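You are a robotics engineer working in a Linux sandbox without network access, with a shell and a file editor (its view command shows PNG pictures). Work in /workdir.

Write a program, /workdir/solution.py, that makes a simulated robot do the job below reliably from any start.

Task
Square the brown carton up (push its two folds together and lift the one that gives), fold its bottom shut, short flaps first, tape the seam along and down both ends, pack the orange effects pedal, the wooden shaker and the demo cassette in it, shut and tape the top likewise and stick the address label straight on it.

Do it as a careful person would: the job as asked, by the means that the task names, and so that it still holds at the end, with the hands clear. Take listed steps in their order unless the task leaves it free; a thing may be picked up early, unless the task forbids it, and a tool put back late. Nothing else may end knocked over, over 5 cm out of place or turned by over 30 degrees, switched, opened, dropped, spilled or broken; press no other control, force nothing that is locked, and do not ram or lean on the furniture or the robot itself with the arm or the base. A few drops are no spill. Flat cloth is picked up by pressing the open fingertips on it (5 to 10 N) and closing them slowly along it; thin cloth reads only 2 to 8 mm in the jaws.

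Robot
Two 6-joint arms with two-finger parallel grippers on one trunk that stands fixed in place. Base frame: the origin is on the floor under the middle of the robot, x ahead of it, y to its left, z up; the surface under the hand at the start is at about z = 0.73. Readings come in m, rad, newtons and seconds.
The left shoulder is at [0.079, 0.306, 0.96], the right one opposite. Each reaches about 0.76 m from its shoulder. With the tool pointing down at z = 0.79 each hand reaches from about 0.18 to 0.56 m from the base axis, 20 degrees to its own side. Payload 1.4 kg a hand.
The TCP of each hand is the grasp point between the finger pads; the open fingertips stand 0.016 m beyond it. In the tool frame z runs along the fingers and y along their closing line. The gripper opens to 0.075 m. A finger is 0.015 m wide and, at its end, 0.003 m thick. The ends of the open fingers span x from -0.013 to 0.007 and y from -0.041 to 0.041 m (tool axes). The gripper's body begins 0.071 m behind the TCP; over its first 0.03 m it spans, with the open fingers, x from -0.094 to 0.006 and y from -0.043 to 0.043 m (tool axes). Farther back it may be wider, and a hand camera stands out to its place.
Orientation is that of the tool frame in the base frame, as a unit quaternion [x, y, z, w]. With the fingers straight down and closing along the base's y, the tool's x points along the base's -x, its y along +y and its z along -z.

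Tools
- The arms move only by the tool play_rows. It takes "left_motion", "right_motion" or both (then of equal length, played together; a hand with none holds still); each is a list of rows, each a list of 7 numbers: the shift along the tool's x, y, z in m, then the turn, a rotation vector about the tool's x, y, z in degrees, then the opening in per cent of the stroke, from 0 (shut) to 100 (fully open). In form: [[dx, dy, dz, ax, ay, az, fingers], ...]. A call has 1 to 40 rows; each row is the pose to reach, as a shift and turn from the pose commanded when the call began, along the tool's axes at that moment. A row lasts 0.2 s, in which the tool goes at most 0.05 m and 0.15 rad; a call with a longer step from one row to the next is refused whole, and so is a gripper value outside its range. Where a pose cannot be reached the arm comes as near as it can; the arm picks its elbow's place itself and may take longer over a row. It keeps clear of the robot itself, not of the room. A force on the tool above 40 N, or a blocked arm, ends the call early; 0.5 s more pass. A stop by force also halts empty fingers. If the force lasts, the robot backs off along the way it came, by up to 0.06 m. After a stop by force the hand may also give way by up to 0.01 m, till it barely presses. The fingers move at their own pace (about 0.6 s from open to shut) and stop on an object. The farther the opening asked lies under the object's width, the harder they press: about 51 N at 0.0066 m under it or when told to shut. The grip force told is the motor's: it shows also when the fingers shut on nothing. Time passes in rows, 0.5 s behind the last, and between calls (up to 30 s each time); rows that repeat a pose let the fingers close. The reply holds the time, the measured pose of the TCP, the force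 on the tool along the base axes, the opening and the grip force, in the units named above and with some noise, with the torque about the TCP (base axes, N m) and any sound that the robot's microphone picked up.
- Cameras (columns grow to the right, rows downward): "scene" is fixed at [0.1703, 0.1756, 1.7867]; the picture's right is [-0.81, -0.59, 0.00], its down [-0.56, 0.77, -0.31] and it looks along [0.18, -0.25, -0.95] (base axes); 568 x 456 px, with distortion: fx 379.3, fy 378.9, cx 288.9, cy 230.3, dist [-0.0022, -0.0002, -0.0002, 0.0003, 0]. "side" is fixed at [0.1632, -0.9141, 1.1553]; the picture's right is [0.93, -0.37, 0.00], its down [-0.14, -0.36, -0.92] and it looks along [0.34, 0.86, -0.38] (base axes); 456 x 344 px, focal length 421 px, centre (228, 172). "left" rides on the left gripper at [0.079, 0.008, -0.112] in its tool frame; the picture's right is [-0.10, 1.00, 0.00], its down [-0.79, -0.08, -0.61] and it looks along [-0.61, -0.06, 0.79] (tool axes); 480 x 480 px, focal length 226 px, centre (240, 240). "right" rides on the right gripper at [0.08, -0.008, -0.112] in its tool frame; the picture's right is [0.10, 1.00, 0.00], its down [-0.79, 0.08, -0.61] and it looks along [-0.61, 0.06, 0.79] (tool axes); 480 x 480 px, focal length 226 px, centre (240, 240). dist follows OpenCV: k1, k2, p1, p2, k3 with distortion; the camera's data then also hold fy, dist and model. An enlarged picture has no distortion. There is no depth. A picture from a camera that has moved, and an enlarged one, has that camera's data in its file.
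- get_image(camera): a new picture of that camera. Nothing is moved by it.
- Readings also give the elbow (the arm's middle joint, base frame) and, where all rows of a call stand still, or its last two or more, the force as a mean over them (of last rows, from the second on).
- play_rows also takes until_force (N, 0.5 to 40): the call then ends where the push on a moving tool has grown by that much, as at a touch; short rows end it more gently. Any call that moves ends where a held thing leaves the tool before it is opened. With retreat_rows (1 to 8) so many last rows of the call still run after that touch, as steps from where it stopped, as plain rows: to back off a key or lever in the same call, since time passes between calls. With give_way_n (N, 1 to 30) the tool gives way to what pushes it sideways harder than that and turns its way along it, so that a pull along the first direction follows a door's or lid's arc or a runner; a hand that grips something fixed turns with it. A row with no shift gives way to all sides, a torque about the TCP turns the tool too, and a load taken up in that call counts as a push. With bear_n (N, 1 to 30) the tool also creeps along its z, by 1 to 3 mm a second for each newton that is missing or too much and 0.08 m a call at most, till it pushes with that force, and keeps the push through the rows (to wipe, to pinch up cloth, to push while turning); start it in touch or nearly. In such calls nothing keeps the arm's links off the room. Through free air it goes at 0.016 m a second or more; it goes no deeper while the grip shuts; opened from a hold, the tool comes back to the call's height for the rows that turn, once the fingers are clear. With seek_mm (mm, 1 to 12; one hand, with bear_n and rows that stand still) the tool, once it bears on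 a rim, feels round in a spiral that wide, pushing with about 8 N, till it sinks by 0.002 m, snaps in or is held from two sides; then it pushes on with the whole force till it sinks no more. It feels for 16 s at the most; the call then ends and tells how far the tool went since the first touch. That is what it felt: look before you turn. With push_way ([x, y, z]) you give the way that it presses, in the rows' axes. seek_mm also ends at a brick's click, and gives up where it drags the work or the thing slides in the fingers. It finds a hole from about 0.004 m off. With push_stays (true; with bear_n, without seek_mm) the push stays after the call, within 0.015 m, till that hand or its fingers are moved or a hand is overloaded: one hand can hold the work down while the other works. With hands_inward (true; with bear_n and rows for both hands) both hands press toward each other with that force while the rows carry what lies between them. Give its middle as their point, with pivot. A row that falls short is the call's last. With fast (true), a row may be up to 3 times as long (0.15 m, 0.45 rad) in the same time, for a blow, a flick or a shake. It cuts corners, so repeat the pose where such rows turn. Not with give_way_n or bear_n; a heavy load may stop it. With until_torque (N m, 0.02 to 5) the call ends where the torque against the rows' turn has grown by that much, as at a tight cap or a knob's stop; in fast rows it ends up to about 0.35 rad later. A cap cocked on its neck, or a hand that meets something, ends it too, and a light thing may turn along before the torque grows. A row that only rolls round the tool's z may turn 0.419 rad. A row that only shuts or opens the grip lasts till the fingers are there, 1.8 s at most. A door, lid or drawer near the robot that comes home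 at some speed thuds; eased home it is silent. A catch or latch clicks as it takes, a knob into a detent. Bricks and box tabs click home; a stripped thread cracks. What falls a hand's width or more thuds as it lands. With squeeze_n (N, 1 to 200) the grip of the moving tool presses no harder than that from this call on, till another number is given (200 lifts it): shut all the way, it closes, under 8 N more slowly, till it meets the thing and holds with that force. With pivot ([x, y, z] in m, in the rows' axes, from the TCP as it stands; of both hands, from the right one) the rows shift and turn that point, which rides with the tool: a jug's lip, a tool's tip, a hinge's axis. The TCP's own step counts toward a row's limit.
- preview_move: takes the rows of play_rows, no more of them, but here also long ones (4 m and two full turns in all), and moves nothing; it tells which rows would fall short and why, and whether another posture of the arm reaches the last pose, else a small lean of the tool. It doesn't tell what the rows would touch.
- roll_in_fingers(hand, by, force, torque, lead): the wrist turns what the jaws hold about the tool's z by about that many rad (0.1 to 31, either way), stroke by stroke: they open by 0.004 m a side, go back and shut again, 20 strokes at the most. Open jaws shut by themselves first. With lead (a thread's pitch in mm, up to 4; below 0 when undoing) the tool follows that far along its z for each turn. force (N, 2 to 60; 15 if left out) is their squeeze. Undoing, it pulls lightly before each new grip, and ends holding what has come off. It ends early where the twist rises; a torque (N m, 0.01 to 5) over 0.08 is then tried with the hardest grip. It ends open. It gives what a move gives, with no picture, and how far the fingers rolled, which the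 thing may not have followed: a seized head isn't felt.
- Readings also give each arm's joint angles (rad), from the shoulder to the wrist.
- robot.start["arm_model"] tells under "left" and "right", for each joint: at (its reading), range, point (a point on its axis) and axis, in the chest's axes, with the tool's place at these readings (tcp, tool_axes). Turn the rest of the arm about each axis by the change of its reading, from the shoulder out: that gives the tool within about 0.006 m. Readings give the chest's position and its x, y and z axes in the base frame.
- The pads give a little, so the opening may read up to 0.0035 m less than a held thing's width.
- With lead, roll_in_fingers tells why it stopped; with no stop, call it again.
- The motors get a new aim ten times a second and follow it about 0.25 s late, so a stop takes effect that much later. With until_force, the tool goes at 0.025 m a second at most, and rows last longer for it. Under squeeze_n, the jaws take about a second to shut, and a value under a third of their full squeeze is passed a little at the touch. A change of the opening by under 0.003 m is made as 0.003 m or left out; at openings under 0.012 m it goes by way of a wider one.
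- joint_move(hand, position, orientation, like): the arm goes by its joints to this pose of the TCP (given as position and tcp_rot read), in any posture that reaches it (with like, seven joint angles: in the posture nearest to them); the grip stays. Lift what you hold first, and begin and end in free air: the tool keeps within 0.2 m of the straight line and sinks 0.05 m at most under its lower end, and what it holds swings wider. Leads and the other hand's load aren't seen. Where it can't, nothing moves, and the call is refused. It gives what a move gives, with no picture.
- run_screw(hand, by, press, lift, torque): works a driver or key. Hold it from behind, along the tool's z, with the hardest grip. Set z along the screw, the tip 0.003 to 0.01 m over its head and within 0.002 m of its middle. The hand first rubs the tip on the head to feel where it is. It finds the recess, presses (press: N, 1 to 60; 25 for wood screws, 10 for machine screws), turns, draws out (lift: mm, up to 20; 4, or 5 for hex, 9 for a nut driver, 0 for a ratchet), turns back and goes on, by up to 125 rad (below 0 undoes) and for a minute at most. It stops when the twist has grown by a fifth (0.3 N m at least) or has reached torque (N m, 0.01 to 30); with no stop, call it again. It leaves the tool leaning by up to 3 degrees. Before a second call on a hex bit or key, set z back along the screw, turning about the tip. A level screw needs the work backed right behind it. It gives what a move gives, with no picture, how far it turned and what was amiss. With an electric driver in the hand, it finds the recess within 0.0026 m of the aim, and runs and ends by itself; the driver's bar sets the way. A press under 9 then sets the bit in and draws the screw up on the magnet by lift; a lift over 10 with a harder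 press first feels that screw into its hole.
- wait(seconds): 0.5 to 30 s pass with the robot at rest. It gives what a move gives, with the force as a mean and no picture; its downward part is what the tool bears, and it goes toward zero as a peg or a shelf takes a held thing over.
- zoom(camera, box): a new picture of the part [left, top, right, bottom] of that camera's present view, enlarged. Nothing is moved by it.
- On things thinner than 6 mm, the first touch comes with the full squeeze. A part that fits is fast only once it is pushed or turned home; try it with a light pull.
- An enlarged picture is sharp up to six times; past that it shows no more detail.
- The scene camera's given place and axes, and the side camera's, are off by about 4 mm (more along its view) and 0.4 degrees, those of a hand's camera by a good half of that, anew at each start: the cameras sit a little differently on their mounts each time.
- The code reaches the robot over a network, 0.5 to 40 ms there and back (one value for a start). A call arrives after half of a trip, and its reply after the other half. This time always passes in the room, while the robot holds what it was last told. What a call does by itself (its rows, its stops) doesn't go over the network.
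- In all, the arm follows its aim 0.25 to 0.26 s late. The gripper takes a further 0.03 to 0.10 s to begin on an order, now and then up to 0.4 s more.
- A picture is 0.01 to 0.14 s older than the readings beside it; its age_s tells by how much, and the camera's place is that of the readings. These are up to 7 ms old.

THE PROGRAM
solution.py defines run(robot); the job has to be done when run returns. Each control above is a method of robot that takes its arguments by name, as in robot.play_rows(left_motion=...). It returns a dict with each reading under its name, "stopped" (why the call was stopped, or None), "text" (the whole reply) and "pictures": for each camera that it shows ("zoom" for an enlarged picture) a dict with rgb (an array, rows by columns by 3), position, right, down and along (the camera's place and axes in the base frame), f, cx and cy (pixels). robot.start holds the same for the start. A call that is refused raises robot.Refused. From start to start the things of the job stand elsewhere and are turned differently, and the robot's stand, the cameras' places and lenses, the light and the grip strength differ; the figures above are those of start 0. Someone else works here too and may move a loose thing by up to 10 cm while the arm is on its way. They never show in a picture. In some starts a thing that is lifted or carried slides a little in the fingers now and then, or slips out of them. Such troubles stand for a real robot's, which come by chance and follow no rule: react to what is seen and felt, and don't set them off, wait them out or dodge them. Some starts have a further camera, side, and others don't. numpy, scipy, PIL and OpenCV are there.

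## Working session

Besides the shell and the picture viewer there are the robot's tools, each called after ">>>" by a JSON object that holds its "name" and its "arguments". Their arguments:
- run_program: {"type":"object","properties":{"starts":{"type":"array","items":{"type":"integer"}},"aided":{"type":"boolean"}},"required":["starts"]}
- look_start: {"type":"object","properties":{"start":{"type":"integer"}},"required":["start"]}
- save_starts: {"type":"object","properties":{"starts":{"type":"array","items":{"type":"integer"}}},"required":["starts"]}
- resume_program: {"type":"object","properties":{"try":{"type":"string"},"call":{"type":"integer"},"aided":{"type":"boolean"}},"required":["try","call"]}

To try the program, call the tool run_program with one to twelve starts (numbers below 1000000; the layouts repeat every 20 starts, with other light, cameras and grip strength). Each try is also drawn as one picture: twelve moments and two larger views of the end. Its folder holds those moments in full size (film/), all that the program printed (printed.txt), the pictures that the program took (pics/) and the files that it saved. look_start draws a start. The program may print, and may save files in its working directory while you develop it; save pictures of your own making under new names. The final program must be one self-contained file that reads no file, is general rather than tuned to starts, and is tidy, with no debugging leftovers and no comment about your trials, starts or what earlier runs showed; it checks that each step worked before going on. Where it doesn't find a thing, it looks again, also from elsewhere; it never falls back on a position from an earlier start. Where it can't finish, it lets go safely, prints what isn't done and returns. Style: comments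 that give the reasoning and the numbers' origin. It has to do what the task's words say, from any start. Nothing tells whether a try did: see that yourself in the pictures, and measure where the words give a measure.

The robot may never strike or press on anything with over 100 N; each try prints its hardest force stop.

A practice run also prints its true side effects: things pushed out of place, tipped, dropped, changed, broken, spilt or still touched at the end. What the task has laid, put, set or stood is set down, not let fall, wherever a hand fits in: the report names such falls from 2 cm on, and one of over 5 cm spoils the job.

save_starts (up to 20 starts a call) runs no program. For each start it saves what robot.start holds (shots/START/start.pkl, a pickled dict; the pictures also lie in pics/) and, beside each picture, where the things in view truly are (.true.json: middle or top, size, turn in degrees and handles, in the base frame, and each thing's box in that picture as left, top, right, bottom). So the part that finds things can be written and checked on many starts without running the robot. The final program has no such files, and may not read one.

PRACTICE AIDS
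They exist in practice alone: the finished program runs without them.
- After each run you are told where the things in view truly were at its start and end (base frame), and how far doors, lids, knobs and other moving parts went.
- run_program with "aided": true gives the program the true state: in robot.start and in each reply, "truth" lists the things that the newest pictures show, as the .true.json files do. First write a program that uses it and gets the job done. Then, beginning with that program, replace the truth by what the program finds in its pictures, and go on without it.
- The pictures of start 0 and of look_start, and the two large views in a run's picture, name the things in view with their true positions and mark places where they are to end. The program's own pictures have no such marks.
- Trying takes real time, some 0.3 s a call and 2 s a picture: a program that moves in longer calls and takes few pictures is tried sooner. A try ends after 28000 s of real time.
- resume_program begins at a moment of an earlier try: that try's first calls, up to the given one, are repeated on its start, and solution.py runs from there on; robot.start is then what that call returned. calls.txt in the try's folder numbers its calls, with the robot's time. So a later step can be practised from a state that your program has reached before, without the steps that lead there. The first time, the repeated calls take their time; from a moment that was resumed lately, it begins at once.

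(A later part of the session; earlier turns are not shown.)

```bash
cd /workdir; ls; wc -c src/*; cat src/l_fold.py
```

```text
build.py
built_104.py
ck
dev
go.sh
last.sh
lg.sh
mont.py
old
pics
pk.sh
runs
shots
sm.sh
solution.py
src
st
start0
t
tr.sh
v
   368 src/HEAD.txt
  8721 src/a_base.py
  8251 src/b_body.py
 12206 src/c_space.py
  5808 src/d_sight.py
   945 src/e_sizes.py
  9343 src/f_look.py
 17142 src/g_things.py
  8556 src/h_survey.py
 20123 src/j_handle.py
 17205 src/k_open.py
 14806 src/l_fold.py
 14971 src/m_tape.py
  8262 src/n_turn.py
  4923 src/o_pack.py
  5969 src/p_label.py
  3810 src/q_job.py
161409 total
from k_open import *

# How far each flap is folded. A short one that springs back to under 82 degrees wedges the long ones, so the left one is
# tucked right in. The things in the carton leave the right one no room for that: it is held down instead.
FOLDS = (165, 133, 91, 91)
# The stages of a fold: the flap's angle, the tool's lean, how far from the hinge the fingertip is, and the push in N.
# The creases give at 0.27 and 0.39 N m, as measured with the arm; the pushes are a little above what that takes.
SHORT_FOLD = ((0, 55, 0.051, 5), (12, 55, 0.051, 10), (25, 55, 0.051, 9.5), (40, 55, 0.051, 7), (55, 55, 0.051, 5.5),
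              (72, 42, 0.048, 5.5), (87, 22, 0.048, 5.5), (100, 3, 0.048, 5.5))
LONG_FOLD = ((0, 55, 0.053, 7), (12, 55, 0.053, 13.5), (25, 55, 0.053, 11.5), (40, 52, 0.055, 8), (55, 45, 0.057, 7),
             (68, 28, 0.06, 8), (80, 12, 0.06, 7), (91, 0, 0.06, 9))


def sprung(angle):
    """Where a flap springs back to from this angle, as measured on pictures."""
    return np.clip(0.59 * (angle - 8), 0, 90)


def stretch(camera, forward):
    """A finger is a wedge of 42 degrees. Leaning along a flap's edge, it is crossed by that so many times farther back."""
    return np.maximum(cos(42) / cos(np.minimum(42 + camera * forward, 85)), 1 / cos(forward))


def ploughing(flap, side, camera, forward, along):
    """The stages (angle, tool, opening, downward push, where that acts) of folding a flap with one hand.

    A sideways push would slide the light carton away. So the hand comes from over the carton, and the slope of a finger
    ploughs the flap's edge inward with a force that points mostly down; later the fingertip presses on its face.
    A short flap has to go far past the level: there the other finger backs the wall, and the jaws squeeze the two.
    """
    upright = turn(flap.out, forward) @ aim(-UP, np.multiply.outer(camera, flap.along))
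    shift, wide, stages = np.multiply.outer(along, flap.along), 0.07 * (side < 2), []

    def add(angle, tip, lean, opening, push, at):
        tool = tipped(tip + shift + flap.normal(lean) * opening / 2, turn(flap.along, -lean) @ upright)
        stages.append((angle, tool, opening, push, at + shift))

    for angle, lean, radius, push in SHORT_FOLD if wide else LONG_FOLD:
        if angle < 60:
            # Farther back the finger thickens fast, which adds to its slope.
            back = np.minimum((FLAP - radius) * stretch(camera, forward), 0.035)
            thick, overlap = np.interp(back, (0.012, 0.024, 0.052), (0.005, 0.007, 0.02)), back / stretch(camera, forward)
            at, lean = flap.point(angle, FLAP, CARD / 2), lean - np.interp(thick, (0.007, 0.012), (0, 8))
            tip = at - overlap[..., None] * flap.direction(lean) + thick[..., None] * flap.normal(lean)
        else:
            tip = at = flap.point(angle, radius, 0.003)
        add(angle, tip, lean, wide, push, at)
    for angle in np.arange(117, FOLDS[side] + 1, 16):
        at = flap.point(angle, np.interp(angle, (100, 165), (0.048, 0.038)), CARD / 2)
        opening = (flap.hinge - at) @ flap.out + np.interp(angle, (100, 135), (0.022, 0.002))
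        add(angle, at, 0, opening, 1 + 6.3 * sin(angle), at)
    return stages


class Folder(Opener):
    """Folds the flaps of the standing carton."""

    def close(self):
        """Fold the four flaps in, the short ones first."""
        for side in (1, 0, 2, 3)[self.carton.folded:]:
            tried = []
            for _ in range(4):
                if side == 1 and self.carton.shear < 84.5 and not self.carton.sealed:
                    self.true_up()
                done = self.fold(side, tried)
                self.track()
                if done and self.carton.flaps[side] > sprung(FOLDS[side]) - 9:
                    self.carton.folded += 1
                    break
            else:
                raise Failed("a flap does not fold")

    def plan_fold(self, side, tried):
        """The hand that has the more room to fold a flap, its stages, and the room that these take.

        A style (camera's side, lean along the flap, place on it) that is like one of those `tried` is avoided.
        """
        carton = self.carton
        if side < 2:
            styles = grid((-1, 1), np.arange(-30, 31, 10), (-0.04, -0.025, -0.01, 0.01, 0.025, 0.04))
            others = carton.parts([k for k in range(4, 8) if k != 4 + side])
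        else:
            styles = grid((-1, 1), np.arange(-60, 61, 10), np.arange(-0.08, 0.081 if side == 3 else -0.03, 0.02))
            others = carton.parts([9 - side]) + [carton.body()]
        styles = np.array(styles)[:, stretch(*styles[:2]) < 2.1]
        stages, plans = ploughing(carton.flap(side), side, *styles), []
        # The leaning finger crosses the flap's edge up to 22 mm above its tip, which must not be too near the corner.
        crossing = np.abs(styles[2] - 0.022 * np.tan(styles[1] * DEG))
        fancy = -3 * np.abs(styles[2]) - 0.5 * stretch(*styles[:2]) - 40 * np.maximum(crossing - 0.09, 0)
        fancy -= 0.4 * sum((np.abs(styles.T - style) < (1, 15, 0.01)).all(1) for style in tried)
        for h in HANDS[:1] if side == 2 else HANDS:
            stations = [(h, stages[i][1], stages[i][2], others) for i in (0, 3, 4, 5, 7, -1)]
            liking = fancy + 0.25 * np.minimum(self.arm[h].strength(stages[1][1]) - stages[1][3] - 0.5, 0)
            plans.append(((self.judge(stations)[0] + liking).max(), h, stations, liking))
        _, hand, stations, liking = max(plans)
        k = self.arrange(stations, liking)
        log("fold", side, hand, styles[:, k])  #D
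        tried.append(styles[:, k])
        return hand, ploughing(carton.flap(side), side, *styles[:, k]), self.room_for(stations, k)

    def fold(self, side, tried):
        """Fold one flap in, from wherever it stands. False if it doesn't come along."""
        carton, flap = self.carton, self.carton.flap(side)
        hand, stages, room = self.plan_fold(side, tried)
        if side == 2:
            self.hold_short(Cloud("left arm", np.vstack([self.guard(hand, self.pressing(hand, tool, -push * UP))
                                                         for _, tool, _, push, _ in stages])), *room)
        else:
            self.make_way(hand, Pose.stack([stage[1] for stage in stages]))
        rest = carton.flaps[side]
        first = max(k for k, stage in enumerate(stages) if stage[0] <= rest)
        # A flap that has been bent before is springy up to where it was, and takes the full push only from there on.
        stages = [(angle, tool, opening, push * (np.clip((angle - rest) / (8 + 0.69 * rest), 0.25, 1) if rest else 1), at)
                  for angle, tool, opening, push, at in stages]
        self.reach(hand, stages[first][1].moved(0.04 * UP + 0.01 * flap.out), stages[0][2])
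        self.move({hand: stages[first][1]}, speed=0.08)
        reached = first
        while reached < len(stages) and self.plough(hand, flap, *stages[reached]):
            reached += 1
        done = reached == len(stages) and (side > 1 or self.tuck(hand, flap, FOLDS[side]))
        if done:
            for _, tool, self.grip[hand], _, _ in stages[-2:6:-1] if side < 2 else stages[6:4:-1]:
                self.move({hand: tool}, speed=0.06)
        rise = 0.1 * UP if side < 2 or not done else flap.point(45, 0.055, 0.03) - flap.point(68, 0.06)
        self.move({hand: [self.pose(hand), self.pose(hand).moved(rise)]}, speed=0.08)
        if side == 2:
            self.move({"right": self.cmd["right"].moved(0.09 * UP)}, speed=0.1)
        carton.flaps[side] = max(carton.flaps[side], sprung(stages[reached - (1 if done else 2)][0]) * (reached > 1))
        carton.reshape()
        return done

    def plough(self, hand, flap, angle, tool, opening, push, at):
        """One stage of a fold. False if the flap doesn't come along, or the finger has slipped off it.

        The carton slides under a sideways push of 0.3 of its load. A hand that lags adds to that push, so it is
        made to catch up by a greater load.
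        """
        self.grip[hand], slant = opening, np.interp(angle, (0, 12, 25, 55, 68, 90), (0.05, 0.19, 0.14, 0.11, 0.18, 0))
        for push in np.minimum(push + vec(0, 2, 4), self.arm[hand].strength(tool)):
            stopped = self.move({hand: self.arm[hand].pushing(tool, (-push * (UP + slant * flap.out), at))},
                                speed=0.08, spin=25, hold=1)
            behind, high = (self.pose(hand).p - tool.p) @ np.column_stack([flap.out, UP])
            log(now(self), f" push {angle} {push:.0f} {1000 * behind:.0f} {1000 * high:.0f} w {1000 * self.width(hand):.0f}/{1000 * opening:.0f}", np.round(self.force(hand) @ self.carton.frame.R), carton_truth(self))  #D
            if stopped and "blocked" in stopped:
                return False
            if not 0 < angle < 95 or high + min(behind, 0.01) < 0.005:
                break
        return -0.03 < high < (0.011 if angle < 100 else 0.025)

    def tuck(self, hand, flap, angle):
        """Squeeze a short flap on to this angle. The pad's friction on the wall keeps the hand higher than was asked."""
        depth = (flap.hinge - self.tip(hand))[2]
        opening = depth * np.tan((180 - angle) * DEG) + 0.001
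        for _ in range(2):
            self.move({hand: [opening]}, hold=2)
        log(now(self), f" tuck {depth:.4f} w {1000 * self.width(hand):.1f}/{1000 * opening:.1f}", np.round(self.force(hand) @ self.carton.frame.R), np.round(1000 * (flap.hinge - self.tip(hand))[2]), carton_truth(self))  #D
        return depth > 0.012 and self.width(hand) < opening + 0.003

    def hold_short(self, *keep_off):
        """Hold the right short flap down with the right hand, near the far wall, where the near flap doesn't come."""
        carton, flap = self.carton, self.carton.flap(1)
        flaps = [panel for angle in (0, 30, 60, 90) for panel in carton.parts([6], flaps=np.full(4, angle))] + carton.parts([7])
        poses = tipped(flap.point(93, 0.042, CARD / 2) + 0.038 * flap.along, orientations(40))
        k = self.arrange([("right", pose, 0.0, flaps + [carton.body()]) for pose in (poses, poses.moved(0.09 * UP))],
                         np.minimum(clearance(self.guard("right", poses), keep_off) / 0.01, 2) - poses.R[:, 2, 2])
        self.make_way("right", poses[k])
        self.reach("right", poses[k].moved(0.09 * UP), 0.0)
        self.settle("right", poses[k].moved(0.025 * UP))
        self.move({"right": self.pressing("right", poses[k], -2 * UP)}, speed=0.05, hold=1)
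        peek(self, f"short held {np.round(1000 * (self.pose('right').p - poses[k].p) @ carton.frame.R)} {poses[k].R[:, 2] @ carton.frame.R}")  #D

    def flap_grasps(self, side, along=0.0):
        """The tool, in the carton's frame, pinching a flap's edge in several ways; and the liking for each."""
        flap, angle = self.carton.flap(side, Pose()), self.carton.flaps[side]
        camera, forward = grid((-1, 1), np.arange(-60, 61, 15))
        axes = turn(flap.along, -angle) @ turn(flap.out, forward) @ aim(-UP, np.outer(camera, flap.along))
        return tipped(flap.point(angle, FLAP - 0.02) + along * flap.along, axes), -np.abs(forward) / 200

    def pinch(self, hand, pose):
        self.reach(hand, pose * Pose(-0.05 * UP), 0.024)
        self.settle(hand, pose)
        self.move({hand: [0.0]}, hold=3, squeeze_n=200)

    def unpinch(self, hand):
        self.move({hand: [0.024] * 3 + [self.cmd[hand] * Pose(-0.05 * UP)]}, speed=0.08)

    def true_up(self):
        """Square the standing tube: moving it may have skewed it, and then the short flaps would catch on the long ones.

        The left hand holds the near wall by its flap, and the right one pushes the far wall along. From anywhere past
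        the square the corners spring back to about 87 degrees.
        """
        carton = self.carton
        frame, u = carton.frame, carton.frame.R[:, 0]
        tools, liking = self.flap_grasps(2, -0.06)
        grasp, axes = frame * tools, frame.R @ orientations(60)
        corner = vec(LONG + CARD / 2, 0, carton.depth() + 0.02) - SHORT * heading(carton.shear)

        def pusher(style, angle, gap=0.0):
            return tipped(frame(corner + 0.125 * heading(angle)) + gap * u, axes[style])

        def stations(style):
            right_wall = carton.parts([1, 5])
            return [("right", pusher(style, carton.shear, gap), 0.0, right_wall) for gap in (0.03, 0)] + [("right", pusher(style, 105), 0.0, [])]

        style = self.styles_for(lambda _, i: stations(i), 1, -0.8 * axes[..., 2] @ u)
        k = self.arrange([("left", pose, 0.024, []) for pose in (grasp * Pose(-0.05 * UP), grasp)] + stations(style.repeat(len(liking))), liking)
        self.reach("right", pusher(style[0], carton.shear, 0.03), 0.0)
        self.pinch("left", grasp[k])
        self.move({"right": [pusher(style[0], carton.shear), self.pressing("right", pusher(style[0], 105), -3 * u)],
                   "left": [grasp[k], self.pressing("left", grasp[k], 3 * u)]}, speed=0.05, hold=2)
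        peek(self, f"trued {np.round(axes[style[0]][:, 2] @ frame.R, 2)} {np.round(self.force('left') @ frame.R, 1)} {np.round(self.force('right') @ frame.R, 1)}")  #D
        self.move({"right": [pusher(style[0], 85), pusher(style[0], carton.shear, 0.03)], "left": grasp[k]}, speed=0.05)
        self.unpinch("left")
        carton.frame = frame.moved(SHORT * (cos(87) - cos(carton.shear)) * u)
        carton.reshape(shear=87.0)
        self.track()

    def drag(self, goals, liking):
        """Slide the standing carton to one of these frames, by a long flap where they stand up."""
        carton = self.carton
        if carton.flaps.min() == 90:
            return self.slide(goals, liking)
        (near, fancy), (far, _) = self.flap_grasps(2), self.flap_grasps(3)
        goal, style = grid(np.arange(len(goals.p)), np.arange(2 * len(fancy)))
        tools = Pose.stack([*near, *far])[style]
        start, end, back = carton.frame * tools, goals[goal] * tools, Pose(-0.05 * UP)
        ways = [Pose.stack([carton.frame.toward(frame, share) for frame in goals]) for share in (0.25, 0.5, 0.75, 1)]
        swept = np.concatenate([placed(carton.blocks[0].balls(0.02), way) for way in ways[1::2]], 1)
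        k = self.arrange([("right", pose, 0.024, []) for pose in (start * back, start, end, end * back)],
                         liking[goal] + np.tile(fancy, 2)[style], swept, goal)
        log("drag", place_of(carton.frame), place_of(goals[goal[k]]), style[k])  #D
        self.make_way("right", Pose.stack([start[k], end[k]]))
        self.pinch("right", start[k])
        self.move({"right": [way[goal[k]] * tools[k] for way in ways]}, speed=0.06, spin=20, hold=2)
        self.unpinch("right")
        carton.frame = goals[goal[k]]
        self.track()
```

```bash
cd /workdir; cat src/m_tape.py
```

```text
from l_fold import *

ROLLER, ROLLER_RADIUS = vec(0.1415, -0.05, 0.029), 0.012  # the roller's middle, in the gun's frame
END = LONG + CARD / 2 + ROLLER_RADIUS  # from the carton's middle to that of a roller on an end wall
LEG = 0.062  # how far down the ends the roller goes; the tape stops about 15 mm short of that
STICK = 6.0  # N on the roller: the tape sticks where it is rolled on with about 4, and the joints' friction takes up to 2
ANCHOR = 13.0  # N on the carton's top keep it from sliding under that, at a friction of 0.3 both above and below
SIDE = {"left": -1, "right": 1}


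def strip(top):
    """The roller's place along the seam and over the top, and the gun's pitch, at the turning points of a strip.

    The tape wraps the roller on one side only, so the gun has to pitch forward as it goes round the carton. On a high
    carton it pitches further, which keeps its handle under the left arm. At 39 degrees its blade meets the last wall.
    """
    return ((-END - 0.02, -0.055, -10), (-END, 0.012, -10), (0.04, 0.012, 25),
            (END, 0.012, np.interp(top, (0.105, 0.179), (62, 78))), (END, -LEG, 50), (END, -LEG, 33), (END + 0.03, -LEG, 45))


def gun_at(frame, top, along, up, pitch):
    """The gun's frame with its roller over the seam, which it follows from right to left."""
    return frame * Pose((-along, 0, top + up), aim(vec(0, -1, 0), vec(sin(pitch), 0, -cos(pitch)))) * Pose(-ROLLER)


def leaning(azimuth, lean, roll):
    """Tool axes that lean from straight down toward an azimuth; at roll 0 the camera is underneath."""
    return aim(heading(azimuth) * sin(lean)[..., None] - UP * cos(lean)[..., None], -UP) @ turn(UP, roll)


def holding(frame, top, lean, yaw=0.0):
    """The open left hand with one fingertip on each long flap."""
    return frame * tipped(xyz(-0.03, 0, top), leaning(yaw + 0 * lean, lean, 0))


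def least_gap(some, others):
    """The gap between two sets of balls, for each of a stack of them."""
    if len(some) > 40:
        return in_parts(least_gap, some, others, size=40)
    a, b = some[..., :3], others[..., :3]
    square = dot(a, a)[..., None] + dot(b, b)[..., None, :] - 2 * a @ b.swapaxes(-1, -2)
    return (np.sqrt(np.abs(square)) - some[..., 3, None] - others[..., None, :, 3]).min((-1, -2))


def tape_contrast(picture, middles, across):
    """How much redder and how much lighter a strip is at these points than beside it; 1 is the least that tape shows.

    Tape goes 0.7 of the step from card's colour to its roll's (0.2 in deep shade), or shines where it mirrors a lamp.
    Bare card differs by under 0.05 in both. Places that the robot hides are left out.
    """
    pixels = picture.view.pixel((middles[:, None] + np.outer((-0.012, 0.012, -0.042, 0.042), across)).reshape(-1, 3))
    tint, light = log_colour(picture.view.rgb)
    step = vec(*TINTS["tape"]) - TINTS["card"]
    images = (tint @ step / (step @ step) / 0.12, light / 0.12)
    contrast = np.column_stack([sample(image, pixels).reshape(-1, 4) @ vec(1, 1, -1, -1) / 2 for image in images])
    log("tape", np.round(contrast.T, 1).tolist())  #D
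    return contrast[sample(picture.hidden * 1.0, pixels).reshape(-1, 4).max(1) == 0]


class Taper(Folder):
    """Tapes the seam with the tape gun."""

    tape_look = None  # the contrast of the taped seam in the scene camera

    def strip_room(self, frames, top):
        """The right hand's stations for a strip, and the balls that the gun goes through."""
        guns = [gun_at(frames, top, *point) for point in strip(top)]
        balls = np.vstack([block.balls(0.025) for block in self.things["tape gun"].blocks])
        return ([("right", gun * gun_grasp(), 0.024, []) for gun in guns], np.concatenate([placed(balls, gun) for gun in guns], -2))

    def last_turn(self, frames, top):
        """The gun's frames on its way round the left end, and the right hand's commands for them."""
        guns = [gun_at(frames, top, *point) for point in strip(top)[3:6]]
        return guns, [self.arm["right"].pushing(gun * gun_grasp(), (GUN_WEIGHT * UP, gun(GUN_MIDDLE)), (force, gun(ROLLER)))
                      for gun, force in zip(guns, (-STICK * UP, STICK * frames.R[..., 0], STICK * frames.R[..., 0]))]

    def anchors(self, frames, top, styles):
        """For each style and frame: the left hand pressing on the far flap, past the gun at the left end; and its ease."""
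        left, (guns, commands) = self.arm["left"], self.last_turn(frames, top)
        balls = np.vstack([block.balls(0.02) for block in self.things["tape gun"].blocks])
        swept = np.concatenate([placed(balls, gun) for gun in guns], -2)
        passing = np.concatenate([self.guard("right", command) for command in commands], -2)
        lid = span((-LONG, LONG), (-SHORT, SHORT), (0, top))
        poses, eases = [], []
        for along, *angles in zip(*styles):
            tool = tipped(vec(-along, 0.046, top), leaning(*angles))
            pose = frames * tool
            room = np.minimum(least_gap(arm_balls(left, left.solve(pose)[0], hand_balls(0.0))[:, 16:], swept),
                              least_gap(self.guard("left", self.pressing("left", pose, -ANCHOR * UP)), passing) - 0.005)
            poses.append(pose)
            # Pressed down near its corner, the carton would swing round that.
            eases.append(np.minimum(self.ease("left", pose, self.fixed(), (), 0.0), room / 0.03) - 10 * max(along - 0.06, 0)
                         - (clearance(placed(hand_balls(0.0)[8:], tool), [lid]) < 0.001))
        return Pose.stack(poses), np.array(eases)

    def anchor(self, top):
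        """Pin the carton down with the left hand and pull against the roller's push, where the robot lets the gun go by."""
        frame = self.carton.frame
        styles = grid((0.03, 0.045, 0.06, 0.075, 0.09), np.arange(-60, -14, 15), (55, 65), np.arange(-90, 1, 30))
        poses, eases = self.anchors(Pose.stack([frame]), top, styles)
        for k in np.argsort(-eases[:, 0])[[0, 1, 2, 4, 7, 11, 16, 22]]:
            pose = poses[k, 0]
            command = self.pressing("left", pose, -ANCHOR * UP - 2.5 * frame.R[:, 0])
            log("anchor", np.round(eases[k], 2), np.array(styles)[:, k])  #D
            self.travel("left", pose.moved(0.025 * UP), self.obstacles())
            if self.allowed({"left": [command] * 4, "right": [self.cmd["right"]] + self.last_turn(frame, top)[1]}):
                return self.move({"left": [pose, command]}, speed=0.08, hold=1)
        self.park("left", self.obstacles())

    def seal(self):
        """Tape the seam, and once more if there are bare places."""
        strips = 0
        while not (self.carton.flaps.min() == 90 and self.taped()):
            strips += 1
            if strips > 4:
                raise Failed("the tape does not cover the seam")
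            try:
                self.tape()
            except Slipped:
                self.lift_off("left")
                self.lost("right")
            self.track()

    def seam_contrast(self):
        seam = self.carton.frame(xyz(np.linspace(-0.097, 0.097, 17), 0, self.carton.top()))
        across = self.carton.frame.R[:, 1]
        sides = np.vstack([seam + 0.045 * across, seam - 0.045 * across])
        self.clear_view(sides, self.obstacles())
        return tape_contrast(self.look("scene", sides), seam, across)

    def taped(self):
        """Whether there is tape on the whole seam, and 40 mm down both ends."""
        frame, seam = self.carton.frame, self.seam_contrast()
        self.tape_look, shown = np.median(seam, 0), list(seam)
        for hand, side in SIDE.items():
            leg = frame(xyz(side * (LONG + CARD / 2), 0, self.carton.top() - vec(0.034, 0.04, 0.046)))
            self.face(hand, leg.mean(0), side * frame.R[:, 0])
            # An end may lie in deep shade, where a third of the contrast has to do; the mean takes the grain out.
            contrast = tape_contrast(self.look(hand), leg, frame.R[:, 1])
            shown += [3 * contrast.mean(0)] if len(contrast) else []
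            self.park(hand, self.obstacles(), np.vstack(self.carton.shape()))
        return all(np.abs(contrast).max() > 1 for contrast in shown)

    def tape(self):
        carton = self.carton
        top = carton.top()
        stations, swept = self.strip_room(Pose.stack([carton.frame]), top)
        self.arrange(stations, 0.0, swept)
        self.park("left", self.obstacles())
        self.fetch(self.things["tape gun"], uses(self.things["tape gun"]))
        rest, tool = self.last_seen, self.held["right"][1]
        self.travel("right", self.bearing_load("right", gun_at(carton.frame, top, -END - 0.04, 0, -10) * tool), self.obstacles(), 0.15)
        self.check_hold("right")
        self.hold_shut(top)
        self.first_end(top)
        # The tape keeps the flaps shut from here on, and the roller's own pressure keeps the carton in its place.
        carton.reshape(flaps=np.full(4, 90.0), colours=("card", "tape"))
        self.lift_off("left", -0.5 * carton.frame.R[:, 0])
        self.move({"left": [0.0]})
        self.park("left", self.obstacles() + [Cloud("gun", swept[0])])
        self.second_end(top)
        self.lift_off("left")
        self.park("left", self.obstacles(), np.vstack(carton.shape()))
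        self.put("right", rest)

    def hold_shut(self, top):
        """Press both long flaps down with the left hand, which also keeps the carton from sliding under the roller.

        Each flap takes 6.5 N near its edge. The less the hand leans, the harder it can press.
        """
        carton = self.carton
        lean, yaw = grid(np.arange(20, 66, 5), np.arange(-30, 31, 10))
        poses = holding(carton.frame, top, lean, yaw)
        ease = self.rate([("left", poses.moved(rise * UP), 0.06, [carton.body()]) for rise in (0, 0.08)], self.obstacles(carton)[1:])
        pose = poses[int((np.minimum(5 * ease, 1) - np.abs(yaw) / 100 - lean / 30).argmax())]
        log("holder", round(ease.max(), 2), np.round(pose.R[:, 2] @ carton.frame.R, 2))  #D
        push = 0.25 * carton.frame.R[:, 0] - UP
        self.reach("left", pose.moved(0.08 * UP), 0.06)
        self.move({"left": [pose.moved(0.045 * UP), self.pressing("left", pose.moved(0.02 * UP), 8 * push), 0.04]}, speed=0.06, hold=2)
        log("flaps hold it up", np.round(1000 * (self.tip("left")[2] - BENCH - top)), np.round(carton.flaps))  #D
        lag = LAG
        for _ in range(5):
            # A hand that the flaps still hold up lags by that much more; one that is taken for blocked stops pressing.
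            high = max(self.tip("left")[2] - BENCH - top, 0)
            if self.move({"left": self.pressing("left", pose.moved(high * UP), 16 * push, lag)}, speed=0.04, hold=2):
                lag -= 0.008
            elif high < 0.005:
                break
        if not -0.015 < self.tip("left")[2] - BENCH - top < 0.012:
            self.lift_off("left")
            raise Failed("the flaps can't be held shut")
        peek(self, f"held {carton.frame.inv()(self.tip('left'))} {self.force('left')}")  #D

    def roller(self, top):
        """Where the roller is: along the seam, and over the top."""
        x, _, z = self.carton.frame.inv()((self.pose("right") * self.held["right"][1].inv())(ROLLER))
        return -x, z - top

    def roll(self, top, along, up, pitch, forward=0.0, down=0.0, hold=1):
        """Bring the roller to a place and have it push there with these forces; returns where it has got to."""
        frame, tool = self.carton.frame, self.held["right"][1]
        gun = gun_at(frame, top, along, up, pitch)
        command = self.bearing_load("right", gun * tool, (-forward * frame.R[:, 0] - down * UP, gun(ROLLER)))
        self.move({"right": command}, speed=0.04, spin=15, hold=hold)
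        self.check_hold("right")
        log(now(self), "roll", np.round([along * 1000, up * 1000, pitch, forward, down]), np.round(1000 * frame.inv()((self.pose("right") * tool.inv())(ROLLER)) * (-1, 1, 1) - (0, 0, 1000 * top)), np.round((self.force("right") + 4.3 * UP) @ frame.R))  #D
        return self.roller(top)

    def first_end(self, top):
        """Roll the tape up the right end and onto the top."""
        self.roll(top, *strip(top)[0])
        # Where the roller meets the wall tells where the carton is, as the gun lies in the hand.
        wall = -END
        self.carton.frame *= Pose((wall - self.roll(top, wall + 0.002, -LEG, -10, 2.5, hold=2)[0], 0, 0))
        slid = 0.0
        for up, force in ((-LEG, STICK + 1.5), (0, STICK + 0.5)):  # the tape's end has to take hold
            # The wall and the arm give 3 mm; more than that is the carton sliding on.
            more = max(self.roll(top, wall, up, -10, force)[0] - wall - 0.007, 0)
            self.carton.frame, slid = self.carton.frame * Pose((-more, 0, 0)), slid + more
        peek(self, "leg", self.carton.frame(LONG, 0, top - 0.03), 0.09)  #D
        # Under pressure the roller would snap over the edge and run on loose, so it is set down anew just behind it.
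        self.roll(top, wall, 0.004, -10, 0, hold=0)
        for along in wall + vec(0.02, 0.025, 0.03):
            self.roll(top, along - 0.008, 0.024, -10, hold=0)
            self.roll(top, along, 0.018, -10, hold=0)
            level = self.roll(top, along, ROLLER_RADIUS, -10, 0.1, STICK + 1)[1]
            if level > 0.003:
                break
        else:
            level = ROLLER_RADIUS  # with the tape stuck on, the only way out is to go on and cut it
        self.roll(top, max(-0.04 - slid, along), level, -8, 0.6, STICK + 1, hold=2)
        peek(self, "first end", self.carton.frame(LONG, 0, top - 0.03), 0.09)  #D

    def second_end(self, top):
        """Roll on along the seam and down the left end, and cut the tape."""
        level, steep, u = self.roller(top)[1], strip(top)[3][2], self.carton.frame.R[:, 0]
        for along, pitch in ((0.02, 15), (0.05, 35), (0.07, 55), (0.085, steep)):
            along, level = self.roll(top, along, level, pitch, 0.6, STICK + 1, hold=2)
        peek(self, "top")  #D
        self.anchor(top)
        peek(self, f"anchor {self.carton.frame.inv()(self.tip('left'))} {self.force('left')}")  #D
        for along in np.arange(along + 0.006, END + 0.015, 0.006):
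            wall, up = self.roll(top, along, level, steep, 0.6, STICK if along < LONG else 4)
            if up < level - 0.008:
                break
        wall = max(wall, END - 0.006)
        level -= ROLLER_RADIUS
        wall = self.roll(top, wall, level - 0.009, steep, -1.5)[0]
        for down, pitch in ((0.009, steep), (0.035, (steep + 50) / 2), (LEG, 50)):
            self.roll(top, wall, level - down, pitch, -STICK, 0.6)
        peek(self, f"second end {self.carton.frame.inv()(self.tip('left'))} {self.force('left')}")  #D
        wall, up = self.roller(top)
        for pitch in (42, 33):
            self.roll(top, wall, up, pitch, -3, hold=2)
        self.roll(top, wall + 0.035, up, 45)
        peek(self, "cut")  #D
```

```bash
cd /workdir; cat src/j_handle.py
```

```text
from h_survey import *

LOOSE = ("effects pedal", "shaker", "cassette", "tape gun")
GUN_WEIGHT, GUN_MIDDLE = 4.3, vec(0.025, 0, 0.029)  # N, as the arm feels it; where that acts in the gun's frame

# The things go across the carton, where the short flaps don't sweep: the low ones on the bottom flaps and the cassette
# upright between them. For each: its place along the carton, the floor's height there, the grasp's depth.
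STOWAGE = {"effects pedal": (0.046, 0.0073, 0.016), "shaker": (-0.028, 0.0073, 0.019), "cassette": (0.011, 0.0033, 0.0243)}
# The deepest the fingertips get: the camera's bracket is then 6 mm over the near flap, the gripper 9 mm from the far one.
STOW_TIP, STOW_LEAN = vec(0, -0.04, 0.049), 5.0


def comfort(ease):
    """The worth of an ease: it falls steeply under a quarter (5 degrees to a joint's stop, or 8 mm of room)."""
    return np.minimum(4 * ease, 0.8 + 0.8 * ease)


def gun_grasp(camera=1, lean=15.0):
    """On the handle near the roll, deep enough for the pads to bear the gun's moment; camera 1 is toward the roller."""
    along = xyz(sin(lean), 0, -cos(lean))
    return Pose(vec(-0.055, -0.017, 0.029) + 0.006 * along, aim(along, xyz(camera, 0, 0)))


def pinches(thing, along, bite, lean, side, across):
    """Grasps from above across a thing's width: the tool in its frame once held and when coming to it, and the liking.

    A lean along the thing leaves the pads flat on it. With a lean across it, which reaches farther, the one pad meets
    the upper edge and the other fingertip the face below; shutting then tips the thing.
    """
    width, height = 2 * thing.blocks[0].half[1], thing.hulls[0][:, 2].max()
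    slant, way = np.abs(across), np.sign(across)
    lowest = height - 0.004 - 0.012 * sin(slant)  # under the top, for the lower fingertip when still open
    bite = np.minimum(bite, lowest * cos(slant) - width * sin(slant))
    held = tipped(xyz(along, 0, height - bite), aim(xyz(side * sin(lean), 0, -cos(lean)), xyz(side, 0, 0)))
    edge, gap = xyz(0, way * width / 2, height), (width + bite * sin(slant)) / cos(slant)
    coming = Pose(edge, turn(vec(1, 0, 0), across)) * Pose(xyz(0, -way * (gap - width) / 2, 0) - edge) * held
    keep = (bite > 0.008) & (gap < 0.05)
    return held[keep], coming[keep], -slant[keep] / 40


def grasps(thing):
    """The ways to take a thing in order to lay it elsewhere, in the form that `pinches` gives."""
    if thing.name == "tape gun":
        camera, lean = grid((-1, 1), (30, 15, 0, -15, -30))
        tools = gun_grasp(camera, lean)
        return tools, tools, -np.abs(lean - 15) / 100
    held, coming, liking = pinches(thing, 0.0, 0.025, *grid((0, -15, 15, -30, 30, -45, 45), (-1, 1), np.arange(-40, 41, 10)))
    # The jaws may also come askew: shutting turns a light thing into line.
    k, askew = grid(np.arange(len(liking)), (0, -30, 30))
    return held[k], Pose(R=turn(UP, askew)) * coming[k], liking[k] - np.abs(askew) / 40


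def uses(thing):
    """The grasps in which the right hand can work with the gun or pack a thing."""
    if thing.name == "tape gun":
        # Only with its camera toward the roller can the wrist follow the gun round the carton.
        tools = Pose.stack([gun_grasp()])
        return tools, tools, vec(0)
    _, floor, bite = STOWAGE[thing.name]
    length, height = 2 * thing.blocks[0].half[0], thing.hulls[0][:, 2].max()
    # The hand can't reach the carton's floor. So a low thing is held by one end, at a slant that lets the other touch it.
    lean = STOW_LEAN - np.arcsin(np.clip((STOW_TIP[2] + bite - height - floor) / (length - 0.019), 0, 1)) / DEG
    side, across = grid((-1, 1), np.arange(-30, 31, 10) if thing.name == "cassette" else [0])
    return pinches(thing, side * (length / 2 - 0.019), bite, lean, side, across)


class Handler(Surveyor):
    """Touching, taking and putting down."""

    def __init__(self, robot):
        super().__init__(robot)
        self.held = {}  # hand: (thing, the tool in the thing's frame)
        self.zone, self.site = [], []  # the room that the work on the carton will need, and the carton standing there
        self.checked = None  # a thing that has just been seen to lie where it did
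        self.least_ease = 0.0  # that a plan must have; the models of arms and things are a few millimetres too large

    def travel(self, hand, goal, obstacles, speed=0.24):
        """Rows count from the robot's last command. Where a stop has left that unsure, the hand's place tells it."""
        command = self.bearing_load(hand, self.pose(hand)) if hand in self.held else self.pose(hand)
        far, angle = command.gap(self.cmd[hand])
        if far > 0.012 or angle > 0.09:
            log("resync", hand, round(far, 3), round(angle, 2))  #D
            self.cmd[hand] = command
        super().travel(hand, goal, obstacles, speed)

    def reach(self, hand, goal, opening):
        """Take an empty hand to a pose. Its jaws open only there, where the room for that is known."""
        if opening < self.grip[hand]:
            self.move({hand: [opening]}, squeeze_n=200)
        self.travel(hand, goal, self.obstacles())
        if opening > self.grip[hand]:
            self.move({hand: [opening]}, squeeze_n=200)

    def arm_at(self, hand, poses, opening=None):
        """The balls that an arm fills at one or more poses."""
        return arm_balls(self.arm[hand], self.arm[hand].solve(poses)[0], self.carried(hand, opening)).reshape(-1, 4)

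    def make_way(self, hand, poses):
        """Park the other hand if it is near the room that this one needs at these poses."""
        other, room = HANDS[hand == "left"], Cloud("work", self.arm_at(hand, poses, 0.075))
        if clearance(self.arm_at(other, self.pose(other)), [room]) < 0.06:
            self.park(other, self.obstacles() + [room])

    def pressing(self, hand, pose, force, most=LAG):
        """The command for fingertips that are at `pose` and exert `force`, or as much of it as keeps the lag allowed."""
        arm, tip = self.arm[hand], pose(0, 0, TIP)
        lag = np.linalg.norm(arm.pushing(pose, (force, tip)).p - pose.p, axis=-1, keepdims=True)
        return arm.pushing(pose, (force * most / np.maximum(lag, most), tip))

    def tip(self, hand):
        return self.pose(hand)(0, 0, TIP)

    def settle(self, hand, pose, command=None):
        """Go to a pose in free air, and take out the 2 to 4 mm that the joints' friction leaves."""
        self.glide({hand: command or pose}, speed=0.08, hold=1)
        for _ in range(2):
            miss = pose.p - self.pose(hand).p
            if np.linalg.norm(miss) < 0.0015:
                break
            self.glide({hand: self.cmd[hand].moved(np.clip(miss, -0.008, 0.008))}, hold=1)

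    def land(self, hand, pose):
        """Set the fingertips down on what should lie at `pose`; returns how much higher it does."""
        for depth in (0.01, 0.018, 0.028):  # the arm gives about 2 mm to a newton
            if self.move({hand: pose.moved(-depth * UP)}, speed=0.04) or self.force(hand)[2] > 3:
                break
        return (self.tip(hand) - pose(0, 0, TIP))[2]

    def fixed(self):
        return self.obstacles(self.carton, *(self.things[name] for name in LOOSE))[1:]

    def rate(self, stations, far):
        """The ease of each of several plans; a station is (hand, its pose in each plan, opening, what it works on)."""
        return np.min([np.minimum(self.ease(hand, poses, far, [BENCH_TOP] + near, opening), 1.0)
                       for hand, poses, opening, near in stations], 0)

    def styles_for(self, stations, count, liking):
        """For each of `count` plans, the style that suits one hand best; stations(plans, styles) gives its poses."""
        plan, style = grid(np.arange(count), np.arange(len(liking)))
        own = stations(plan, style)
        ease = self.rate(own, self.fixed())
        roomy = self.rate(own, self.obstacles(self.carton)[1:]) > np.minimum(0.3, ease - 0.01)
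        return (comfort(ease) + liking[style] + 0.8 * roomy).reshape(count, -1).argmax(1)

    def loose(self):
        return sorted((thing for thing in self.on_bench() if thing.name in LOOSE), key=lambda thing: -thing.bother)

    def passing(self, far, berth, stations, swept=None, which=slice(None)):
        """The ease with which each of several plans passes these obstacles.

        `swept` holds sets of balls that the carton or the gun goes through: one for each plan, or `which` tells the plans' sets.
        """
        ease = self.rate(stations, far)
        return ease if swept is None else np.minimum(ease, (clearance(swept, far)[which] - berth) / 0.03)

    def judge(self, *plans):
        """The worth of each of several plans: its ease, less the bother of the loose things that would have to give way."""
        alone = self.passing(self.fixed() + self.trunk, 0.0, *plans)
        each = np.array([alone] + [self.passing(thing.solid(), thing.berth, *plans) for thing in self.loose()])
        blocking = each < np.minimum(0.3, alone)
        ease = np.where(blocking, 1, each).min(0)
        return comfort(ease) - np.r_[0, [thing.bother for thing in self.loose()]] @ blocking, ease

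    def room_for(self, stations, k, swept=None, which=slice(None)):
        """All that plan k goes through, as obstacles."""
        room = [Cloud("arms", np.vstack([self.arm_at(hand, poses[k], opening) for hand, poses, opening, _ in stations]))]
        return room if swept is None else room + [Cloud("swept", swept[np.arange(len(swept))[which][k]])]

    @staticmethod
    def gap_to(keep_off, thing, balls):
        """The gap between a thing, given as balls, and the room that some work needs."""
        return np.min([clearance(balls, [room]) - thing.berth * (room.name == "swept") for room in keep_off], 0)

    def arrange(self, stations, liking, *swept):
        """Choose one of the plans for some work on the carton, and put aside the loose things that are in its way."""
        worth, ease = self.judge(stations, *swept)
        for _ in range(4):
            k = int((worth + liking).argmax())
            log("arrange", k, round(ease[k], 2), round(worth[k], 2), [round(float(self.rate([(h, p[k], w, n)], self.fixed())), 2) for h, p, w, n in stations])  #D
            if ease[k] < self.least_ease:
                break
            # Out of the way of the work to come, or at least of that at hand; else a plan that needs less of its place.
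            room = self.room_for(stations, k, *swept)
            stuck = next((thing for thing in self.loose() if not (self.put_aside(thing, room + self.zone) or self.put_aside(thing, room))), None)
            if stuck is None:
                return k
            passing = self.passing(stuck.solid(), stuck.berth, stations, *swept)
            worth[passing < passing[k] + 0.25] -= 9
        raise Cramped("there is no room for the hands")

    def can_take(self, hand, thing, poses, obstacles=None):
        """The ease of coming to a thing at these poses, or of leaving it."""
        stations = [(hand, pose, self.opening_for(thing), []) for pose in (poses, poses * Pose(-0.06 * UP))]
        return self.rate(stations, (obstacles or self.obstacles(thing))[1:])

    def ways_to_take(self, hand, thing, choices=None, *but):
        """(score, tool in the thing's frame, tool in the base frame) of the grasps that this hand has room for."""
        tools, coming, liking = choices or grasps(thing)
        poses = thing.frame * coming
        ease = self.can_take(hand, thing, poses, self.obstacles(thing, *but))
        scores = np.minimum(3 * ease, 0.8 + ease) + liking
        return [(scores[k], tools[k], poses[k]) for k in np.argsort(-scores) if ease[k] > 0.08]

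    @staticmethod
    def opening_for(thing):
        return 0.054 if thing.name == "tape gun" else 0.068

    def confirm(self, hand, thing):
        """See with a hand's camera whether a thing still lies where it did; if not, it is looked for anew.

        That camera may be off by a centimetre, or see too little: once the scene camera has overruled it, it isn't asked.
        """
        if self.checked is thing:
            self.checked = None
            return True
        before, others = thing.frame, [hull for other in self.on_bench(thing) for hull in other.shape()]
        place, match = thing.fit([self.look(hand)], place_of(before), others, (0.008, 0.008, 5))
        far, angle = before.gap(flat_pose(*place))
        log("confirm", thing.name, round(match, 2), np.round((place - place_of(before)) * (1000, 1000, 1), 1))  #D
        if match > 0.5 and far < 0.012 and angle < 6 * DEG:
            return True
        if thing is self.carton:
            self.track()
        else:
            self.find(thing)
        self.checked = thing if before.gap(thing.frame)[0] < 0.004 else None
        return False

    def take(self, hand, thing, tool, pose):
        """Grasp a thing at `pose` and lift it a little. False if it has been moved or wasn't caught."""
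        above = pose * Pose(-0.06 * UP)
        self.make_way(hand, Pose.stack([pose, above]))
        self.reach(hand, above, self.opening_for(thing))
        self.settle(hand, above)
        if not self.confirm(hand, thing):
            return False
        self.move({hand: self.cmd[hand] * Pose(0.06 * UP)}, speed=0.08, hold=1)
        self.move({hand: [0.0]}, hold=4, squeeze_n=200)
        self.held[hand] = (thing, tool)
        self.load[hand] = placed(np.vstack([block.balls(min(block.half.min(), 0.016)) for block in thing.blocks]), tool.inv())
        self.last_seen, thing.frame = thing.frame, None
        self.move({hand: self.bearing_load(hand, pose.moved(0.03 * UP))}, speed=0.06, hold=1)
        self.check_hold(hand)
        log(now(self), "taken", thing.name, hand, self.width(hand), np.round(thing.blocks and self.last_seen.inv().R @ pose.R[:, 2], 2))  #D
        return True

    def bearing_load(self, hand, pose, *loads):
        """The command for a hand that holds something; only the gun is heavy enough to bend the arm."""
        thing, tool = self.held[hand]
        weight = GUN_WEIGHT if thing.name == "tape gun" else 0.5
        return self.arm[hand].pushing(pose, (weight * UP, (pose * tool.inv())(GUN_MIDDLE)), *loads)

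    def check_hold(self, hand):
        if self.width(hand) < 0.01:
            raise Slipped(f"the {self.held[hand][0].name} is not in the hand")

    def let_go(self, hand, frame):
        thing, _ = self.held.pop(hand)
        thing.frame, self.load[hand] = frame, np.zeros((0, 4))

    def put(self, hand, frame):
        """Set what a hand holds down on the bench."""
        thing, tool = self.held[hand]
        pose = frame * tool
        self.make_way(hand, pose)
        self.travel(hand, self.bearing_load(hand, pose.moved(0.035 * UP)), self.obstacles(), speed=0.15)
        self.check_hold(hand)
        self.settle(hand, pose.moved(0.012 * UP), self.bearing_load(hand, pose.moved(0.012 * UP)))
        self.move({hand: pose.moved(-0.004 * UP)}, speed=0.04, hold=1)
        self.move({hand: [self.opening_for(thing)]}, hold=3)
        self.let_go(hand, frame)
        self.glide({hand: pose * Pose(-0.06 * UP)}, speed=0.1)

    def free_places(self, thing, keep_off):
        """Frames, on a 2 cm grid, where a thing lies well on the bench and has room around it."""
        frames = flat_pose(*grid(np.arange(0.2, 0.7, 0.02), np.arange(-0.72, 0.32, 0.02), np.arange(-90, 91, 15)))
        middle = frames(thing.blocks[-1 if len(thing.blocks) == 1 else 1].frame.p)
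        frames = frames[(self.ground.depth(middle) > 0.06) & (self.ground.depth(frames(np.vstack(thing.hulls))).min(-1) > 0)
                        & (self.trunk[0].distance(middle + 0.06 * UP) > 0.05)]
        return frames[self.has_room(thing, frames, keep_off)]

    def has_room(self, thing, frames, keep_off=()):
        shell = np.vstack([balls for block in thing.blocks for balls in (block.balls(0.025), sized(block.corners(), 0.0))])
        balls = placed(shell, frames)
        free = clearance(balls, self.obstacles(thing)[1:] + self.trunk) > 0.008
        if keep_off:
            free[free] = self.gap_to(keep_off, thing, balls[free]) > 0.014
        return free

    def shift(self, thing, frames, liking, hands=HANDS):
        """Move a thing to one of these frames, as one hand can do best; again if it slips or is moved."""
        for _ in range(4):
            plans = []
            for hand in hands:
                for score, tool, pose in self.ways_to_take(hand, thing)[:8]:
                    reach = np.flatnonzero(self.arm[hand].solve(frames * tool)[1] > 0.1)
                    reach = reach[np.argsort(-liking[reach])[:150]]
                    if len(reach):
                        ease = self.can_take(hand, thing, frames[reach] * tool)
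                        total = np.where(ease > 0.03, np.minimum(3 * ease, 1.2) + liking[reach], -np.inf)
                        plans.append((score + total.max(), hand, tool, pose, frames[reach[total.argmax()]]))
            if max([plan[0] for plan in plans], default=-np.inf) == -np.inf:
                raise Cramped(f"the {thing.name} can't be moved")
            score, hand, tool, pose, frame = max(plans, key=lambda plan: plan[0])
            log("shift", thing.name, hand, round(score, 2), place_of(thing.frame), place_of(frame))  #D
            try:
                if not self.take(hand, thing, tool, pose):
                    continue
                self.put(hand, frame)
            except Slipped:
                self.lost(hand)
                continue
            self.park(hand, self.obstacles(), np.vstack(thing.shape()))
            return self.find(thing)
        raise Failed(f"the {thing.name} could not be moved")

    def fetch(self, thing, choices):
        """Take a thing in the right hand by one of these grasps; where it lies ill for that, it is first laid elsewhere."""
        for _ in range(5):
            ways = self.ways_to_take("right", thing, choices)
            if not ways:
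                frames = self.free_places(thing, self.zone if thing.name == "tape gun" else [])
                ease = self.handiness(thing, frames, choices)
                self.shift(thing, frames[ease > 0.3], (ease + self.nearness(thing, frames))[ease > 0.3])
                continue
            try:
                if self.take("right", thing, *ways[0][1:]):
                    return
            except Slipped:
                self.lost("right")
        raise Failed(f"the {thing.name} could not be taken")

    def handiness(self, thing, frames, choices):
        """For each frame: the ease with which the right hand could take a thing there by an upright one of these grasps."""
        tools, _, liking = choices
        best = np.full(len(frames.p), -1.0)
        for k in np.flatnonzero(liking == 0):
            reach = np.flatnonzero(self.arm["right"].solve(frames * tools[k])[1] > 0.1)
            if len(reach):
                best[reach] = np.maximum(best[reach], self.can_take("right", thing, frames[reach] * tools[k], self.obstacles(thing) + self.site))
        return best

    def lost(self, hand):
        """After a slip: free the hand and find the thing again."""
        thing, tool = self.held[hand]
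        below = place_of(self.pose(hand) * tool.inv())
        self.let_go(hand, flat_pose(*below))
        self.glide({hand: [0.075, self.pose(hand).moved(0.04 * UP)]}, speed=0.1)
        self.find(thing)

    def put_aside(self, thing, keep_off):
        """If a thing is in the way, lay it elsewhere: nearby, and best where it is handy. False if there is no such place."""
        if self.gap_to(keep_off, thing, np.vstack([block.balls(0.004) for block in thing.solid()])) < 0.005:
            frames = self.free_places(thing, keep_off)
            try:
                self.shift(thing, frames, self.nearness(thing, frames) + np.clip(3 * self.handiness(thing, frames, uses(thing)), 0, 1.5))
            except Cramped:
                return False
        return True

    @staticmethod
    def nearness(thing, frames):
        return -3 * np.linalg.norm(frames.p - thing.frame.p, axis=1)
```

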